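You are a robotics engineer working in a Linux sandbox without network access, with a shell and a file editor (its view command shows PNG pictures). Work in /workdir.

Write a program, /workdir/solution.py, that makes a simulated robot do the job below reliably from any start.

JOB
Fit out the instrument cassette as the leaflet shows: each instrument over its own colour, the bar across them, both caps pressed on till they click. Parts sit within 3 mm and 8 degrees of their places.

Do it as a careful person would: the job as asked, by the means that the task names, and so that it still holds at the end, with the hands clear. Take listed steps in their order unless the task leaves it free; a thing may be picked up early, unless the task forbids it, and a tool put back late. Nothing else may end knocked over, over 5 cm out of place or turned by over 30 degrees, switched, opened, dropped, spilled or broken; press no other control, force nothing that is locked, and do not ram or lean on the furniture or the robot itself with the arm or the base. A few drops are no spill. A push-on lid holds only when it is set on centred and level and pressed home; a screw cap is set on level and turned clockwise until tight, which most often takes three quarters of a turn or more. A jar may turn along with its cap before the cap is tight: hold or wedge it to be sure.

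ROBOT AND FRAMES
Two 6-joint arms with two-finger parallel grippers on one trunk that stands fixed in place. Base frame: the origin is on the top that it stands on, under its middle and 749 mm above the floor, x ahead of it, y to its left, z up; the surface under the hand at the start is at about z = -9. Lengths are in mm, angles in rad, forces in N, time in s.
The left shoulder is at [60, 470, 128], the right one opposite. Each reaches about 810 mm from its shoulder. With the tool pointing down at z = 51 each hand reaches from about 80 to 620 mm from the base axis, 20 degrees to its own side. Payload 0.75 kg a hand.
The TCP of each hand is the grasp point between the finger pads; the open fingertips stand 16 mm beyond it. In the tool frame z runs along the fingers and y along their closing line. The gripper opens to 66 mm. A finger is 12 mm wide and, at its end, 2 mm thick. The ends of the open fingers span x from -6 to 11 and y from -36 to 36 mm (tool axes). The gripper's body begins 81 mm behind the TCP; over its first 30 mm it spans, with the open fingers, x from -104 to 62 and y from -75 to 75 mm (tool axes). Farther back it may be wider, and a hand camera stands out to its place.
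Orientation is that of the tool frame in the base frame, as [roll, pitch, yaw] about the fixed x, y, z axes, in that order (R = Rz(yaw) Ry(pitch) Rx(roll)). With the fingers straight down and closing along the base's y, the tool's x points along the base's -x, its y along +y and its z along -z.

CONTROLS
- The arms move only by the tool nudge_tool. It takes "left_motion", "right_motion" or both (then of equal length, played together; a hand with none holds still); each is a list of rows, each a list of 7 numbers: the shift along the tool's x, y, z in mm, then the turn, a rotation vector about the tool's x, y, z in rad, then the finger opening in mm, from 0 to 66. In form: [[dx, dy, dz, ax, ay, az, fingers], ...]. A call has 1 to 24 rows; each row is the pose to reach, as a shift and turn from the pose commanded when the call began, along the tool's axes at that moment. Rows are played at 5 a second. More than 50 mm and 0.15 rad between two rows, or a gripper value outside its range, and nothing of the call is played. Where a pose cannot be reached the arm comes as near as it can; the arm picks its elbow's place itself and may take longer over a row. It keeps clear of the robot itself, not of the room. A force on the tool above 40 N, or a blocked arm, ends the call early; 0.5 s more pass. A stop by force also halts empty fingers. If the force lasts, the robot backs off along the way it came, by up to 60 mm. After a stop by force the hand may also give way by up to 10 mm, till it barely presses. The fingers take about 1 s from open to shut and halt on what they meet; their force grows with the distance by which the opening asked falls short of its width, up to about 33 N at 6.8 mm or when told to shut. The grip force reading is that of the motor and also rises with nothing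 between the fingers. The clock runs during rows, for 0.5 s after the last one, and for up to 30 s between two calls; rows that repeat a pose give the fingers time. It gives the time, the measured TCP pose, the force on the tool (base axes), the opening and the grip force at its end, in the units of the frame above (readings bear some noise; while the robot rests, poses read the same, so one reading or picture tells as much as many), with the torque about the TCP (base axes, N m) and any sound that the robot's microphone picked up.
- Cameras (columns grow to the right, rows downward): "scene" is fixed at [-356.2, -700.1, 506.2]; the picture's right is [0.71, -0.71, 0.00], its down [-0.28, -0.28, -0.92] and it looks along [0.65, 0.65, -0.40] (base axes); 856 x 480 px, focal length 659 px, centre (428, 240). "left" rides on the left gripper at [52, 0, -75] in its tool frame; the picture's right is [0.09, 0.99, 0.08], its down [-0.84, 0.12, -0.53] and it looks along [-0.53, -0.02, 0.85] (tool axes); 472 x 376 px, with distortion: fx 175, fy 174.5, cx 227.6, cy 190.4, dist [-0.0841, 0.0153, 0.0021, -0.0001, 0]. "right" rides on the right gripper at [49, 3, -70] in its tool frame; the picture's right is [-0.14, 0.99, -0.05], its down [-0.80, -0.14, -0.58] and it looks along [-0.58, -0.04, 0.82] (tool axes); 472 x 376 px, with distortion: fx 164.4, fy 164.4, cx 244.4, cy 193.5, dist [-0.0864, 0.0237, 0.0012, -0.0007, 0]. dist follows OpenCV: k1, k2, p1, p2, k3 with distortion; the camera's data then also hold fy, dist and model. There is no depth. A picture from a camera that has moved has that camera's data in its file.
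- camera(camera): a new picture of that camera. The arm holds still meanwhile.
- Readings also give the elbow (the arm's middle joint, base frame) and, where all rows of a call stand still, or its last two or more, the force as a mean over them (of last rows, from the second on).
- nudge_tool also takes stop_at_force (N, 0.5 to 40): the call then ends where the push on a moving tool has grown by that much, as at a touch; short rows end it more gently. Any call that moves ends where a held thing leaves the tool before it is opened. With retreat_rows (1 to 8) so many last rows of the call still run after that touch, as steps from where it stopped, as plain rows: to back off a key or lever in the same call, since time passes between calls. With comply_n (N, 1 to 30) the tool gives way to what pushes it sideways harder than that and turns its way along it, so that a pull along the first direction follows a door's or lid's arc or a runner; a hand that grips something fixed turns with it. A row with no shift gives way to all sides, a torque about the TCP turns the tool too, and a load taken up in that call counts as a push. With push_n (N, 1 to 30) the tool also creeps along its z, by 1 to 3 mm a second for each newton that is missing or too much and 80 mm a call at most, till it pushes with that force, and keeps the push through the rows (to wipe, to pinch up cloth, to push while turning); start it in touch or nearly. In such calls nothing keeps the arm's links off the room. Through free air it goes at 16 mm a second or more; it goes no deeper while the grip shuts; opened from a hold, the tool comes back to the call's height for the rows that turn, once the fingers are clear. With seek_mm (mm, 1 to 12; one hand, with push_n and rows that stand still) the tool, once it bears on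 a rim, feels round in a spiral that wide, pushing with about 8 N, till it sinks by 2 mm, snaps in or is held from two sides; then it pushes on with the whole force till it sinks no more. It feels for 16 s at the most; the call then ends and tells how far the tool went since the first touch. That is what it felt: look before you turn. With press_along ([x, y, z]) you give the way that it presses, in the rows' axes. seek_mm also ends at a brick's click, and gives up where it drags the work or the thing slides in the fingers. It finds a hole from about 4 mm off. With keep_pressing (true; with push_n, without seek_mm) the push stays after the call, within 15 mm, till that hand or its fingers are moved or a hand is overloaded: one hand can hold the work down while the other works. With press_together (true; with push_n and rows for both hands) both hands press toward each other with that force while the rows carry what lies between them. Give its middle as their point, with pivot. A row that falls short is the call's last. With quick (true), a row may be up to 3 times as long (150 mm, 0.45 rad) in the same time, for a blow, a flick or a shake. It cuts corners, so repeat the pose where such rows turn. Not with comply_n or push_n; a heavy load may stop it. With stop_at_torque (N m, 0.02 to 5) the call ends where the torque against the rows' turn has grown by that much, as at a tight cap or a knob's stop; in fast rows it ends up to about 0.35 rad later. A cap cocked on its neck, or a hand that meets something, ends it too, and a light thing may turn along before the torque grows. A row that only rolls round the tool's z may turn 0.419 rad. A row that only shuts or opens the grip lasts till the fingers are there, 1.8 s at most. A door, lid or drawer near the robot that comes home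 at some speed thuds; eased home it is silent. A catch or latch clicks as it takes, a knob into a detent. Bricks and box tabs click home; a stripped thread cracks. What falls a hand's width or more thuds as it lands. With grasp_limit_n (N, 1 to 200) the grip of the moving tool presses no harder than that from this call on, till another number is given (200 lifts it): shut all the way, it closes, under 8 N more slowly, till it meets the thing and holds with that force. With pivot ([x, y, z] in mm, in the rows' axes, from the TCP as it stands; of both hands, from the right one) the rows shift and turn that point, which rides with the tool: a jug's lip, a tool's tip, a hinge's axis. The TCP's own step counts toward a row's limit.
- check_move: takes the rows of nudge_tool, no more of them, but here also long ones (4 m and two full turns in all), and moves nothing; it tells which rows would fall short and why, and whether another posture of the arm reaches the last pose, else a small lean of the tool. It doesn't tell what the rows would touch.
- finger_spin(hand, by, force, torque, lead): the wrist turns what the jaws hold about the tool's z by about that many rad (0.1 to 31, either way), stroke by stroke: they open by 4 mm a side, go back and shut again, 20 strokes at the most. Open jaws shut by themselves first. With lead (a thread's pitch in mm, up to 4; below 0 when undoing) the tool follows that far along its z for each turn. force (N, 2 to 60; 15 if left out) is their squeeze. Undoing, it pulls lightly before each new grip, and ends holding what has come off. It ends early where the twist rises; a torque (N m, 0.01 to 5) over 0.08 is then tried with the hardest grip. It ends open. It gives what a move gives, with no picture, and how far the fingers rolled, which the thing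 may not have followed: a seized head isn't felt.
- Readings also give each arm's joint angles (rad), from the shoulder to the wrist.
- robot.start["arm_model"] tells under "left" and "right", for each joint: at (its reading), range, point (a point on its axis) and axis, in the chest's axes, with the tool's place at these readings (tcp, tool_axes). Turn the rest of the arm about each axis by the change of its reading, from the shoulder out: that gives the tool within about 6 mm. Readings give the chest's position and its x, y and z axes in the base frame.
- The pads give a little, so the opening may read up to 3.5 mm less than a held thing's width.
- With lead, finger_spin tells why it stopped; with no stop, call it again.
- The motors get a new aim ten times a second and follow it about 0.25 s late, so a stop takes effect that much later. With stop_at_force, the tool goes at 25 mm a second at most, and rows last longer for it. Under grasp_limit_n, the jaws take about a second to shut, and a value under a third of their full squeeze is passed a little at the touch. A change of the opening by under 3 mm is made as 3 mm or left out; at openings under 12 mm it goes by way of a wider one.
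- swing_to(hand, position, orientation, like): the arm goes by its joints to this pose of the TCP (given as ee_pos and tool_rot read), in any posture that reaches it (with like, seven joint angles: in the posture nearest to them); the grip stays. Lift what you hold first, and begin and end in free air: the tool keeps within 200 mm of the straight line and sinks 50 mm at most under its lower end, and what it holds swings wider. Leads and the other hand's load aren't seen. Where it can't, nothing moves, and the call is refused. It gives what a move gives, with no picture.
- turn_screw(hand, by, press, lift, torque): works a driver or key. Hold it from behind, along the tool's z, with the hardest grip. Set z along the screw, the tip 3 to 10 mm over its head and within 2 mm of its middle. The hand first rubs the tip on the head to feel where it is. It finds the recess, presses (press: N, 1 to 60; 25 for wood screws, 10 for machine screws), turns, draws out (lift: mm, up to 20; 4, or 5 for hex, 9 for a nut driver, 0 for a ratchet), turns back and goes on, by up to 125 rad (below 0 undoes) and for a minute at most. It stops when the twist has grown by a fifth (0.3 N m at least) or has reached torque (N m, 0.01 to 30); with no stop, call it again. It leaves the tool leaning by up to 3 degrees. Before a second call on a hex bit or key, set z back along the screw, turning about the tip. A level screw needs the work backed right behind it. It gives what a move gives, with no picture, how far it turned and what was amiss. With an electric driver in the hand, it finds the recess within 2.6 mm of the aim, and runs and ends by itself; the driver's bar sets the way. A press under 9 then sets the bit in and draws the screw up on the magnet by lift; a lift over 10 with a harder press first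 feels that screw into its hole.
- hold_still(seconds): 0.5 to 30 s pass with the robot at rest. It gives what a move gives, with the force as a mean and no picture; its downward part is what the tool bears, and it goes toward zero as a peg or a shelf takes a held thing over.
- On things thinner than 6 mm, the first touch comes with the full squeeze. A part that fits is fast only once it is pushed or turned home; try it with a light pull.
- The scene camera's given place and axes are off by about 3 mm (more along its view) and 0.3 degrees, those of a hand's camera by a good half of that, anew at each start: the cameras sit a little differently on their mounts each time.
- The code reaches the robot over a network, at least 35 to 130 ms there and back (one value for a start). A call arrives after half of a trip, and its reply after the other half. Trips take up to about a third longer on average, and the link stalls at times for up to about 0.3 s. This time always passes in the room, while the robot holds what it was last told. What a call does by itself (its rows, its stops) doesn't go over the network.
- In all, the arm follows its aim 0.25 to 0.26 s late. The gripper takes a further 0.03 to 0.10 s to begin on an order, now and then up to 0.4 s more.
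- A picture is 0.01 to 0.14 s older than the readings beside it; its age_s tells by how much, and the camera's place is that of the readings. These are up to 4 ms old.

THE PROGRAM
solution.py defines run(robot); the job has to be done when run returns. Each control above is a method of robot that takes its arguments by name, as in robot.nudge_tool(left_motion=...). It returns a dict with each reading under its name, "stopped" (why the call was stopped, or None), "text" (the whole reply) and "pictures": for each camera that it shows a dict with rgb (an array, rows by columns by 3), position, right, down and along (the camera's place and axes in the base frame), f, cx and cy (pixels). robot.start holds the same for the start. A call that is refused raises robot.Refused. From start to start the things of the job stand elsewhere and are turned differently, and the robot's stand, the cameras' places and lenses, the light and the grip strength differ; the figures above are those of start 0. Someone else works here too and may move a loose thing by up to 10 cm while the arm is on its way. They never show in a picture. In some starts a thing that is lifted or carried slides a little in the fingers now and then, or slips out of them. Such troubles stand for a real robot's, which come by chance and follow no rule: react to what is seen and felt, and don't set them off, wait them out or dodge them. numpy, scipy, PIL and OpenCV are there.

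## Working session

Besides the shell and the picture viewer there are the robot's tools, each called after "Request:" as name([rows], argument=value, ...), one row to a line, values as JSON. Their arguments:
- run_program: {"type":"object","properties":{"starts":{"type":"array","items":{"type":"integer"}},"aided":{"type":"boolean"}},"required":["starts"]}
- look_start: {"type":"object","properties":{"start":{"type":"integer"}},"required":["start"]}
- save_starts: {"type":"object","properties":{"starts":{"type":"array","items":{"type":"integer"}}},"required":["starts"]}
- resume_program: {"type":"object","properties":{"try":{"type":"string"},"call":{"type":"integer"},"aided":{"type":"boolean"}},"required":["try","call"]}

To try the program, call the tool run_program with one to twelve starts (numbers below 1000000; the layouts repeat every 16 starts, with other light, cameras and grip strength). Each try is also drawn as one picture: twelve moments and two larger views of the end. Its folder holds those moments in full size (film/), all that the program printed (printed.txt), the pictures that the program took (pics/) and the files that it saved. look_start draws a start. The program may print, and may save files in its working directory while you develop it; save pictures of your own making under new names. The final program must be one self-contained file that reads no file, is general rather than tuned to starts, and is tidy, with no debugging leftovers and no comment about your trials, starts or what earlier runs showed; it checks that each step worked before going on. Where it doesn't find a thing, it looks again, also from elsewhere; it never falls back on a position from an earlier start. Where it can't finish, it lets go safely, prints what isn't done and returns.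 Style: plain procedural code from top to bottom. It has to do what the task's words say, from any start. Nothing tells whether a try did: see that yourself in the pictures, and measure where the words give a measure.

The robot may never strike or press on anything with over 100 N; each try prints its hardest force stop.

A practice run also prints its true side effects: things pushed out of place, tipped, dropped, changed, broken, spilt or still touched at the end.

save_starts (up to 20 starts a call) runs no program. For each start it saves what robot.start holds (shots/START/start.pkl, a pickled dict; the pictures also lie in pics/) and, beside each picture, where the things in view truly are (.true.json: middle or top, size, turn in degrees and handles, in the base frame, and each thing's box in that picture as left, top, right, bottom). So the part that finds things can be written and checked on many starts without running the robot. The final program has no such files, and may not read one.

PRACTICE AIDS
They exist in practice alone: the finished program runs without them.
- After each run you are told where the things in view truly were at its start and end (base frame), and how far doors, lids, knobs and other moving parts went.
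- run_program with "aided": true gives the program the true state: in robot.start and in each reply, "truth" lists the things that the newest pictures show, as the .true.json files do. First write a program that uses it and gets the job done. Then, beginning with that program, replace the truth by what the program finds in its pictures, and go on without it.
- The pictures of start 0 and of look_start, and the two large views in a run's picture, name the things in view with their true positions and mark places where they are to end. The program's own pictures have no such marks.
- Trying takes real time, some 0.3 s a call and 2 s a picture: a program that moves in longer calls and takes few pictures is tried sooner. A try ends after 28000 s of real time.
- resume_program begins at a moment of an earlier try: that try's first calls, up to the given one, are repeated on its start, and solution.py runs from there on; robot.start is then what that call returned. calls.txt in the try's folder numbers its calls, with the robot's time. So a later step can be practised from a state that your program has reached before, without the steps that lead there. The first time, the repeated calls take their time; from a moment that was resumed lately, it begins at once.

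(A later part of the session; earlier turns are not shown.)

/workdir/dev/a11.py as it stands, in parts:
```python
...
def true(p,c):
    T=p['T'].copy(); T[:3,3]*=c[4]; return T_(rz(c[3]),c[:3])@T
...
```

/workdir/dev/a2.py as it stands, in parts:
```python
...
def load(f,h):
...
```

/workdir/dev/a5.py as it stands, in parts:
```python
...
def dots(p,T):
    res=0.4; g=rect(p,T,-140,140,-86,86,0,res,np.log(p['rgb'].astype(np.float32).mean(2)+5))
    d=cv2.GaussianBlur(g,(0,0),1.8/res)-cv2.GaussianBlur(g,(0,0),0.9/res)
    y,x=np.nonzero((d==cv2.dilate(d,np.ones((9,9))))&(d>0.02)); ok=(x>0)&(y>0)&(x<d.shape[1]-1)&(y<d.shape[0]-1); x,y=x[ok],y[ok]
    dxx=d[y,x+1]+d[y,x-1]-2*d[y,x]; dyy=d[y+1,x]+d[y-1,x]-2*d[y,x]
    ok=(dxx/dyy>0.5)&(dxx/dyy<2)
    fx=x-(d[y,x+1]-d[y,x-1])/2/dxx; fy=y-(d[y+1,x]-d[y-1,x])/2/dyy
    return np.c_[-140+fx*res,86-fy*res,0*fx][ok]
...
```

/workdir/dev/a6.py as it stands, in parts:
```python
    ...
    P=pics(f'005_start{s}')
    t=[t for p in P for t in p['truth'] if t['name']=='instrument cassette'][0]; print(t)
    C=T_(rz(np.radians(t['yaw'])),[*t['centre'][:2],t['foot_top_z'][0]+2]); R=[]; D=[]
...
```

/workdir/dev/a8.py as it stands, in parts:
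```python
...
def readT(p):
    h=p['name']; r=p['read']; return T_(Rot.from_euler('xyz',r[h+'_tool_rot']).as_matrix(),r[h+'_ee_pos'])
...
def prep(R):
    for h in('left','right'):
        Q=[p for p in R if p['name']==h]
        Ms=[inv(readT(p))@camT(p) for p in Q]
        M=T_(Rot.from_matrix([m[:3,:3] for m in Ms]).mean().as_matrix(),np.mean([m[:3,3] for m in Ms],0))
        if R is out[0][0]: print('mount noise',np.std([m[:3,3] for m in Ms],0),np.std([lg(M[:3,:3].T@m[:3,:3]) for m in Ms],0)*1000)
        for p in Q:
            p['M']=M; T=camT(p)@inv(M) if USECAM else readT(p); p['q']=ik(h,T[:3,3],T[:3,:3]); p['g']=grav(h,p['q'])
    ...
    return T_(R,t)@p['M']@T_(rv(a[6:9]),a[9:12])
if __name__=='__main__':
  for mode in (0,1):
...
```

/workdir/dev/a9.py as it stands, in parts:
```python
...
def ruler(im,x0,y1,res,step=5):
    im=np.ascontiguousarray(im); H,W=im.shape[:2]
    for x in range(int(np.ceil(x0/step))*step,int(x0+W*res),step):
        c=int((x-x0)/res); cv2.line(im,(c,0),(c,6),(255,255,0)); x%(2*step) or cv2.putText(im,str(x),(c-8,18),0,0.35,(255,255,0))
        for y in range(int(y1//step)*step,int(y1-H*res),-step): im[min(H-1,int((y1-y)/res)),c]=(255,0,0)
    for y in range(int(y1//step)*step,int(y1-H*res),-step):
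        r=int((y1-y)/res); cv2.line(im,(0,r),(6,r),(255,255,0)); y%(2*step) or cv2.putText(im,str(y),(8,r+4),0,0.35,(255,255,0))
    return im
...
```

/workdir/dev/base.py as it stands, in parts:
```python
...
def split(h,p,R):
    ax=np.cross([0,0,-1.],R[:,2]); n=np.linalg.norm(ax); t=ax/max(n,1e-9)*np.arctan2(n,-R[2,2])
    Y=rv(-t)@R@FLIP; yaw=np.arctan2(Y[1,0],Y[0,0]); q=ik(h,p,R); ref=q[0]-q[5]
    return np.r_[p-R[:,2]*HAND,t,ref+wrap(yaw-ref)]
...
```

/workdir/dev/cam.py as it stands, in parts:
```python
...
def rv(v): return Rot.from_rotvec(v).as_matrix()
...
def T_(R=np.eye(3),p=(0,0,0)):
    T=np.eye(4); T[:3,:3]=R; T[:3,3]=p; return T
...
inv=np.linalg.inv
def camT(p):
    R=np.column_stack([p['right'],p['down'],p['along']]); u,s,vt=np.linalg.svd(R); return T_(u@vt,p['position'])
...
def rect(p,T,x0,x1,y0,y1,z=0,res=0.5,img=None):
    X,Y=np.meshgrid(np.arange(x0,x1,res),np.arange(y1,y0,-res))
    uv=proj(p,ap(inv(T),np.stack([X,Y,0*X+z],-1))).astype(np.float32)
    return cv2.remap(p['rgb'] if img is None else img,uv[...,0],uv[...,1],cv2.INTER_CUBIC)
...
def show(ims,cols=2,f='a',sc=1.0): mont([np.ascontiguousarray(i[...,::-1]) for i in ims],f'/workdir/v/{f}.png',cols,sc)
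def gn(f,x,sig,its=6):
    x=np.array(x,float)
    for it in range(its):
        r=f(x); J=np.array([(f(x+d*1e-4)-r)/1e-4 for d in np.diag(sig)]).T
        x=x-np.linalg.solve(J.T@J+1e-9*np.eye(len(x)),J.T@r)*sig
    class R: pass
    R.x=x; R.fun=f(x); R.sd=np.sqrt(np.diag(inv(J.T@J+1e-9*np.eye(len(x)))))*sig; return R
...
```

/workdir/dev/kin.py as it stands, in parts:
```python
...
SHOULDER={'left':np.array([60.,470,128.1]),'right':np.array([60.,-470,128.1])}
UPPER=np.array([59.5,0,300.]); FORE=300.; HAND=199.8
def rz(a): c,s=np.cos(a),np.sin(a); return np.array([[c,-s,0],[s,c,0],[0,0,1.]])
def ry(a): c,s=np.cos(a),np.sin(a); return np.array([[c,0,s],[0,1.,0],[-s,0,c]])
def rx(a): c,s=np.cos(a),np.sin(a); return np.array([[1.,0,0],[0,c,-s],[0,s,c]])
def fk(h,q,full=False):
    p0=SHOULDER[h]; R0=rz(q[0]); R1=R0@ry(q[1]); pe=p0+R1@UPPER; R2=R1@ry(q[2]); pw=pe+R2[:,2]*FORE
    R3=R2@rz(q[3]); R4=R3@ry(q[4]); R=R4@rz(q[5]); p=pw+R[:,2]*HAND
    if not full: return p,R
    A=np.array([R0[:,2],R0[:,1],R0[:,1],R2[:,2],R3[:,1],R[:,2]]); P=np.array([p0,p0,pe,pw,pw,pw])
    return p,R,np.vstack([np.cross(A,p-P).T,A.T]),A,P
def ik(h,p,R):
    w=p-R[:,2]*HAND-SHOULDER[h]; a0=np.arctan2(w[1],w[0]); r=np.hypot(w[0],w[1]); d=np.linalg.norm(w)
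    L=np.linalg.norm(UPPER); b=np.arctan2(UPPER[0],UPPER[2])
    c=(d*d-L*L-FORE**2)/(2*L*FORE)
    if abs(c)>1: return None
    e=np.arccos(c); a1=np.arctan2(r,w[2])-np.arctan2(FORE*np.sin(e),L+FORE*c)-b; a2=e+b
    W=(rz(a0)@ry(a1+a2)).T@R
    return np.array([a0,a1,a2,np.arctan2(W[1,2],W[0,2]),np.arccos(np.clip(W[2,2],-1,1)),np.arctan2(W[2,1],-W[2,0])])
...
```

```bash
cd /workdir/dev && cat > b2.py <<'E'
from a8 import *
out=pickle.load(open('cal3.pkl','rb'))
TR={0:(374,22,-8.7,-91),1:(310,95,-10,-84),2:(308,115,-7.1,-84)}
def mdl(p,a):
    q=p['q']+a[:6]+a[12:18]*p['g']+a[30:36]*p['q']; h=p['name']
    R0=rv([a[21],a[22],0])@rz(q[0]); R1=R0@rx(a[26])@ry(q[1]); pe=SHOULDER[h]+a[18:21]+R1@(UPPER*(1+a[23]/306)); R2=R1@rx(a[27])@ry(q[2]); pw=pe+R2[:,2]*(FORE+a[24])
    R=R2@rz(q[3])@rx(a[28])@ry(q[4])@rx(a[29])@rz(q[5]); return T_(R,pw+R[:,2]*(HAND+a[25]))@p['M']@T_(rv(a[6:9]),a[9:12])
for s,(R,C,G) in out.items(): prep(R)
p=out[0][0][0]; print({k:v for k,v in p.items() if k in('position','right','down','along','f','fy','cx','cy','dist','age_s','model')})
for name in ('pose','cam','joint','compl'):
  for s,(R,C,G) in out.items():
    for p in R:
        h=p['name']; T=camT(p)@inv(p['M']) if name in('cam','compl') else readT(p); p['q']=ik(h,T[:3,3],T[:3,:3])
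        if name=='joint': p['q']=np.array(p['read'][h+'_joint angles'])[[0,1,3,4,5,6]]*([-1,1,1,-1,1,-1] if h=='left' else 1)
    sig=np.r_[[.05]*6,[.003]*3,1.5,1.5,3,[0]*24]; sig[18:21]=2; sig[21:23]=.008
    if name=='compl': sig[12:18]=.01
    I=np.nonzero(sig)[0]; n=len(I); sig=sig[I]
    c0=np.r_[TR[s][:3],np.radians(TR[s][3]),1.0]
    def f(x):
        o=[]; al=np.zeros(36); ar=np.zeros(36); al[I]=x[5:5+n]; ar[I]=x[5+n:]
        for p in R:
            A=mdl(p,al if p['name']=='left' else ar); T=p['T'].copy(); T[:3,3]*=x[4]; B=T_(rz(x[3]),x[:3])@T; D=A[:3,:3]@B[:3,:3].T
            o.append(np.r_[(A[:3,3]-B[:3,3])/.35,D[2,1]/.0013,D[0,2]/.0013,D[1,0]/.0013])
        return np.r_[np.ravel(o),x[5:]/np.r_[sig,sig]]
    r=gn(f,np.r_[c0,np.zeros(2*n)],np.r_[1,1,1,.01,.01,sig,sig],3)
    if name=='pose':
        E=np.abs(r.fun[:6*len(R)].reshape(-1,6)).max(1); R[:]=[p for p,e in zip(R,E) if e<7]; r=gn(f,r.x,np.r_[1,1,1,.01,.01,sig,sig],2)
    print(name,s,len(R),'chi %.0f'%(r.fun@r.fun),(r.x[:4]-c0[:4])*[1,1,1,57],'%.4f'%r.x[4],r.fun[:6*len(R)].reshape(-1,6).std(0)*[.35,.35,.35,1.3,1.3,1.3],r.sd[2], r.x[14:17],r.sd[14:17])
E
python3 b2.py
```

```text
{'position': array([272.8, 155.4, 279.9]), 'right': array([-0.09,  0.99, -0.09]), 'down': array([0.84, 0.12, 0.53]), 'along': array([ 0.54, -0.03, -0.84]), 'f': 175.0, 'cx': 227.6, 'cy': 190.4, 'fy': 174.5, 'dist': array([-0.08,  0.02,  0.  , -0.  ,  0.  ]), 'model': 'radial', 'age_s': 0.044}
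pose 0 75 chi 127 [ 1.35  0.29  3.92 -0.48] 0.9955 [0.16 0.15 0.16 0.73 0.8  0.67] 1.468865094061209 [-1.26 -0.01  2.15] [0.17 0.16 0.3 ]
pose 1 60 chi 111 [ 1.36 -1.53  3.59 -0.63] 1.0310 [0.16 0.18 0.15 0.75 0.75 0.7 ] 1.5006240434332985 [-0.58 -0.75  0.49] [0.15 0.15 0.33]
pose 2 70 chi 274 [-2.51 -0.54  4.27 -0.08] 0.9596 [0.21 0.35 0.22 1.14 1.29 0.75] 1.4732729825315938 [-0.53 -0.25  2.26] [0.16 0.16 0.33]
cam 0 75 chi 92 [ 1.5   0.32  4.44 -0.45] 0.9952 [0.19 0.14 0.15 0.47 0.64 0.31] 1.4688510528196135 [-1.27 -0.03  2.21] [0.17 0.16 0.3 ]
cam 1 60 chi 77 [ 1.42 -1.7   4.11 -0.66] 1.0300 [0.17 0.16 0.15 0.53 0.57 0.4 ] 1.5007234902305921 [-0.58 -0.74  0.66] [0.15 0.15 0.33]
cam 2 70 chi 269 [-2.3  -0.72  4.64 -0.09] 0.9590 [0.24 0.39 0.23 0.88 1.24 0.57] 1.4733224883662503 [-0.51 -0.16  2.2 ] [0.16 0.16 0.33]
joint 0 75 chi 256 [ 1.39  0.39  4.09 -0.43] 0.9965 [0.28 0.17 0.32 1.03 0.94 0.82] 1.4688390187782867 [-1.28 -0.03  2.17] [0.17 0.16 0.3 ]
joint 1 60 chi 219 [ 1.3  -1.51  3.62 -0.65] 1.0311 [0.29 0.25 0.3  0.99 0.87 0.9 ] 1.5006057785823643 [-0.57 -0.71  0.26] [0.15 0.15 0.33]
joint 2 70 chi 363 [-2.74 -0.36  4.27 -0.04] 0.9593 [0.3  0.38 0.34 1.02 1.22 1.11] 1.4732531560458153 [-0.53 -0.14  2.01] [0.16 0.16 0.33]
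compl 0 75 chi 87 [ 1.3   0.49  4.71 -0.43] 0.9951 [0.19 0.14 0.14 0.39 0.64 0.29] 1.4844444318136105 [-1.28  0.05  2.08] [0.17 0.18 0.34]
compl 1 60 chi 74 [ 1.32 -1.78  4.19 -0.67] 1.0298 [0.17 0.15 0.14 0.51 0.56 0.39] 1.5296597707787591 [-0.59 -0.73  0.68] [0.15 0.18 0.37]
compl 2 70 chi 267 [-2.27 -0.68  4.58 -0.09] 0.9589 [0.24 0.39 0.23 0.84 1.24 0.58] 1.4895309337385558 [-0.51 -0.13  2.13] [0.16 0.18 0.37]
```

```bash
mkdir -p /workdir/src && cd /workdir/dev && cat > b3.py <<'E'
from a5 import *
out=pickle.load(open('cal3.pkl','rb'))
H=np.zeros((27,44))
for s,(R,C,G) in out.items():
    for p in R[::2]:
        D=dots(p,p['T']); i=D[:,0]/6.734+21.5; j=D[:,1]/6.863+13
        ok=(abs(i-i.round())<.08)&(abs(j-j.round())<.08)
        np.add.at(H,(j[ok].round().astype(int),i[ok].round().astype(int)),1)
for r in H[::-1]: print(''.join('%3d'%x if x else '  .' for x in r))
for s in range(16):
    st=pickle.load(open(f'../shots/{s}/start.pkl','rb'))
    o=[]
    for h in('left','right'):
        q=np.array(st[h+'_joint angles'])[[0,1,3,4,5,6]]*([-1,1,1,-1,1,-1] if h=='left' else 1); o+=list(fk(h,q)[0]-st[h+'_ee_pos'])
    if s%3==0: print(np.array(o),st['chest position'],st['left_ee_pos'],st['right_ee_pos'])
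R=out[0][0]; ims=[rect(p,p['T'],-150,150,-95,95,0,0.25).astype(float) for p in R if p['name']=='right' and p['T'][2,3]>120]
show([ruler(np.median(ims,0).astype(np.uint8),-150,95,.25,10)],1)
E
python3 b3.py
```

```text
  .  .  .  .  .  .  .  .  .  .  .  .  .  .  .  .  .  .  .  .  .  .  .  .  .  .  .  .  .  .  .  .  .  .  .  .  .  .  .  .  .  .  .  .
  .  .  .  1  .  .  .  2  .  .  .  .  .  .  .  .  1  .  .  .  .  .  1  .  .  .  .  1  .  .  .  1  1  .  .  .  .  .  .  1  .  .  .  .
  .  . 50 50 39  .  2  8 31  2  1  3 31  .  .  .  .  .  .  2  1  .  .  8  5  .  .  7 17  .  2 32 71 67 66 65 62 23  2  . 10 33  .  .
  .  1 53 58 36  3  .  2 32  .  .  1 31  1  .  1  5  .  .  4  1  .  . 14  .  .  .  8  .  1  . 21 79 77 73 72 38  2 57 64  4  9  .  .
  .  . 54 58 42  2  2  . 40  .  .  1 34  .  1  . 13  .  . 12  .  .  . 13  .  .  .  9  .  .  . 35 92 82 82 77  4 49 74 73 65  .  .  .
  .  . 57 60 43  .  .  2 42  .  .  . 38  .  .  . 11  .  . 16  .  .  . 18  .  .  .  9  .  2  . 29 90 89 83 80  . 49 72 74 69  .  .  .
  .  . 56 56 44 10  8  3 50 36 34 36 48 14 16 11 24 21 19 26 20 22 24 38 19 20 24 31  .  .  . 65 79 85 80 84 22 20 45 58 30  9  .  .
  .  . 57 24  3  2  2  2  3  1  1  2  1  .  2  1  1  2  .  1  2  1  1  .  2  1  1  2  1  4  1  5 35 82 82 83 81 13  2  2  1 70  .  .
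  .  . 58 19 44 64 66 63 70 69 68 78 77 74 72 80 79 85 81 87 87 90 93 96 92 94 94 88 90 85 83 56 27 81 81 79 75 81 76 72 73 78  .  .
  .  . 57 19 12 20 19 23 20 21 24 25 27 26 25 29 25 30 27 28 31 35 33 29 32 34 29 32 30 30 24 16 28 78 76 73 77 73 76 72 73 78  .  .
  .  . 53 54 39 39 45 41 42 42 45 52 50 55 49 52 52 59 59 57 66 66 61 64 62 64 66 72 74 71 67 63 83 74 74 75 53 51 47 46 45 42  .  .
  .  . 43 61 63 68 70 75 77 81 78 80 84 83 86 87 89 90 93 94 96 99100100 99 99101 98 97 94 91 84 74 64 61 34  1  .  .  .  .  .  .  .
  .  . 21 53 64 62 65 73 77 81 82 85 82 87 87 89 88 94 95 95 97 99100 99101101 99 99 95 94 90 83 62 19 37 26 39 78 85 85 84 57  .  .
  .  .  . 21 68 68 69 78 76 82 82 83 84 88 86 90 92 97 96 97 98 99100 99 99 98 99 97 97 94 93 88 35  . 37 35 39 80 85 82 83 61  .  .
  .  . 37 63 64 69 70 75 79 80 85 87 87 88 91 92 94 94 97 97 98 99100100 98100 99 98 99 94 95 93 90 40 90 34 32 59 66 60 52 38  .  .
  .  . 58 65 63 65 67 76 76 80 83 85 85 86 92 93 95 97 95 96 95 99100101100 99100102 99 96 98 97 97 95 95 65  1  1  3  .  2  2  .  .
  .  . 58 42 35 30 33 39 38 38 40 40 41 42 42 46 44 47 51 50 50 46 44 46 44 51 48 49 51 46 44 47 69 95 93 90 88 89 85 85 82 77  .  .
  .  . 59 25 43 50 52 59 57 59 64 66 66 66 68 73 71 73 76 81 77 75 74 77 78 82 84 83 84 84 80 52 33 96 95 91 88 88 88 79 79 80  .  .
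  .  . 60 22 55 65 69 74 76 78 78 83 85 82 86 88 91 95 96 99100 99 98 99102101102101101 99 96 66 35 92 91 90 87 61 55 43 42 40  .  .
  .  . 63 24  2  .  .  1  .  .  .  .  .  .  .  1  1  .  1  .  .  .  .  .  .  1  .  1  .  1  .  2 43 90 86 86  7  2  3  3  6  1  .  .
  .  . 61 67 62 29 33 20 78 72 71 73 80 35 32 38 70 54 47 66 33 54 50 97 44 60 65 90  .  .  . 89 92 91 86 88  4 56 76 78 79  3  .  .
  .  . 58 66 52  .  .  1 63  .  .  . 65  .  .  1 38  .  1 33  1  .  . 52  .  .  . 25  .  .  1 66 95 92 87 87  2 53 75 79 80  .  .  .
  .  . 64 64 53  1  .  3 56  .  .  . 68  .  .  1 31  1  . 20  1  .  . 43  .  1  . 20  .  1  . 66 92 90 85 87  6 53 77 75 74  .  .  .
  .  . 64 64 53  .  2  1 45  1  1  1 71  1  .  3 36  .  1 31  2  .  . 49  .  .  . 26  .  .  . 75 94 92 88 88  7 25 27 26 25  2  .  .
  .  . 64 69 55  .  .  1 40  .  .  . 68  .  1  .  7  .  .  .  .  .  1 37  .  .  . 23  1  .  . 73 93 91 89 86 81 56 56 52 49 56  .  .
  .  .  .  .  .  .  .  1  .  .  .  2  .  .  .  .  .  .  .  .  .  .  .  .  .  .  .  .  .  .  1  .  .  .  .  .  .  .  .  .  .  1  .  .
  .  .  .  .  .  .  .  .  .  .  .  .  .  .  .  .  .  .  .  .  .  .  .  .  .  .  .  .  .  .  .  .  .  .  .  .  .  .  .  .  .  .  .  .
[-0.17  0.44  0.41  0.28 -0.21 -0.17] [-0.0, -0.1, 128.2] [334.3, 116.2, 201.4] [302.7, -184.1, 253.2]
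[-0.44  0.39 -0.48  0.46 -0.35 -0.17] [-0.0, -0.0, 128.1] [361.4, 210.4, 209.3] [348.3, -65.0, 208.2]
[-0.61 -0.33  0.09  0.2  -0.58  0.03] [-0.1, -0.0, 127.9] [302.7, 185.7, 299.8] [286.5, -44.4, 237.6]
[ 0.02 -0.36  0.07  0.08 -0.31 -0.23] [0.1, -0.0, 128.0] [346.7, 235.2, 260.3] [345.3, -77.3, 206.9]
[-0.23 -0.04  0.23  0.23  0.06  0.29] [-0.0, 0.0, 127.9] [308.3, 176.0, 279.7] [336.3, -110.0, 235.6]
[ 0.35  0.36  0.38 -0.35  0.17  0.14] [0.1, -0.1, 128.0] [323.0, 420.5, 241.2] [395.8, -469.1, 204.2]
```

View /workdir/v/a.png

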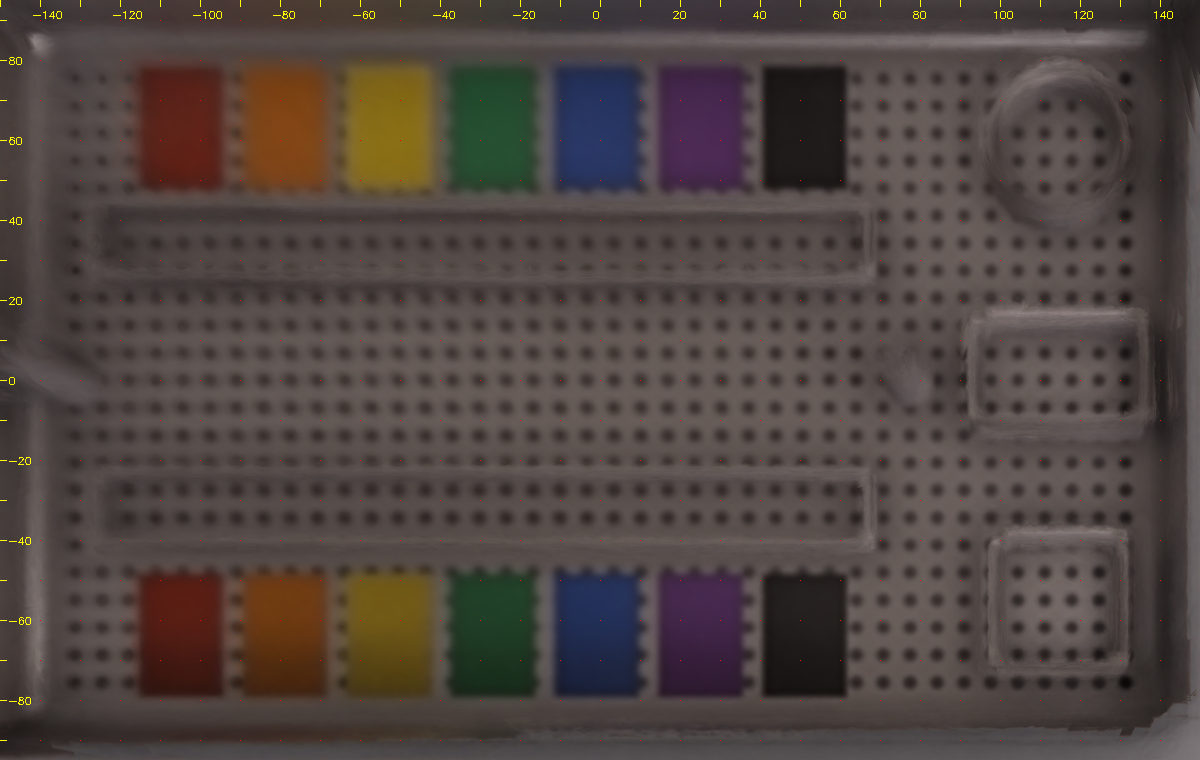

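```bash
cd /workdir/dev && cat > lay.py <<'E'
from cam import *
import json
def layout(s):
    D={}
    for k in (s,s+16,s+32):
      for f in glob.glob(f'/workdir/shots/{k}/pics/*.true.json'):
        for t in json.load(open(f))['things']: D[(t['name'],round(t['centre'][0]/4),round(t['centre'][1]/4))]=t
    return list(D.values())
if __name__=='__main__':
  ims=[]
  for s in range(16):
    im=np.full((250,400,3),255,np.uint8); k=0.31; f=lambda p:(int(215-p[1]*k),int(225-p[0]*k))
    L=layout(s)
    for t in sorted(L,key=lambda t:-t['size'][0]*t['size'][1]):
        c=np.array(t['centre'][:2]); R=rz(np.radians(t['yaw']))[:2,:2]; h=np.array(t['size'][:2])/2
        col={'comb':(0,160,160),'cap':(255,0,0),'bar':(0,0,0),'pot':(255,128,0),'holder':(255,0,200),'dispenser':(0,0,255),'cassette':(180,180,180),'rest':(230,200,150)}.get(t['name'].split()[-1],(0,150,0))
        cv2.fillPoly(im,[np.array([f(c+R@(h*a)) for a in((1,1),(1,-1),(-1,-1),(-1,1))])],col)
    for y in(470,-470): cv2.circle(im,f((60,y)),int(585*k),(200,200,255)); cv2.circle(im,f((60,y)),int(70*k),(90,90,90))
    cv2.circle(im,f((0,0)),int(55*k),(90,90,90)); cv2.putText(im,'%d n%d'%(s,len([t for t in L if 'model' not in t['name']])),(3,15),0,.5,(0,0,0)); im[-1]=0; im[:,-1]=0; ims.append(im)
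  show(ims,4)
E
rm ../v/a.png; python3 lay.py
```

```text
(no output)
```

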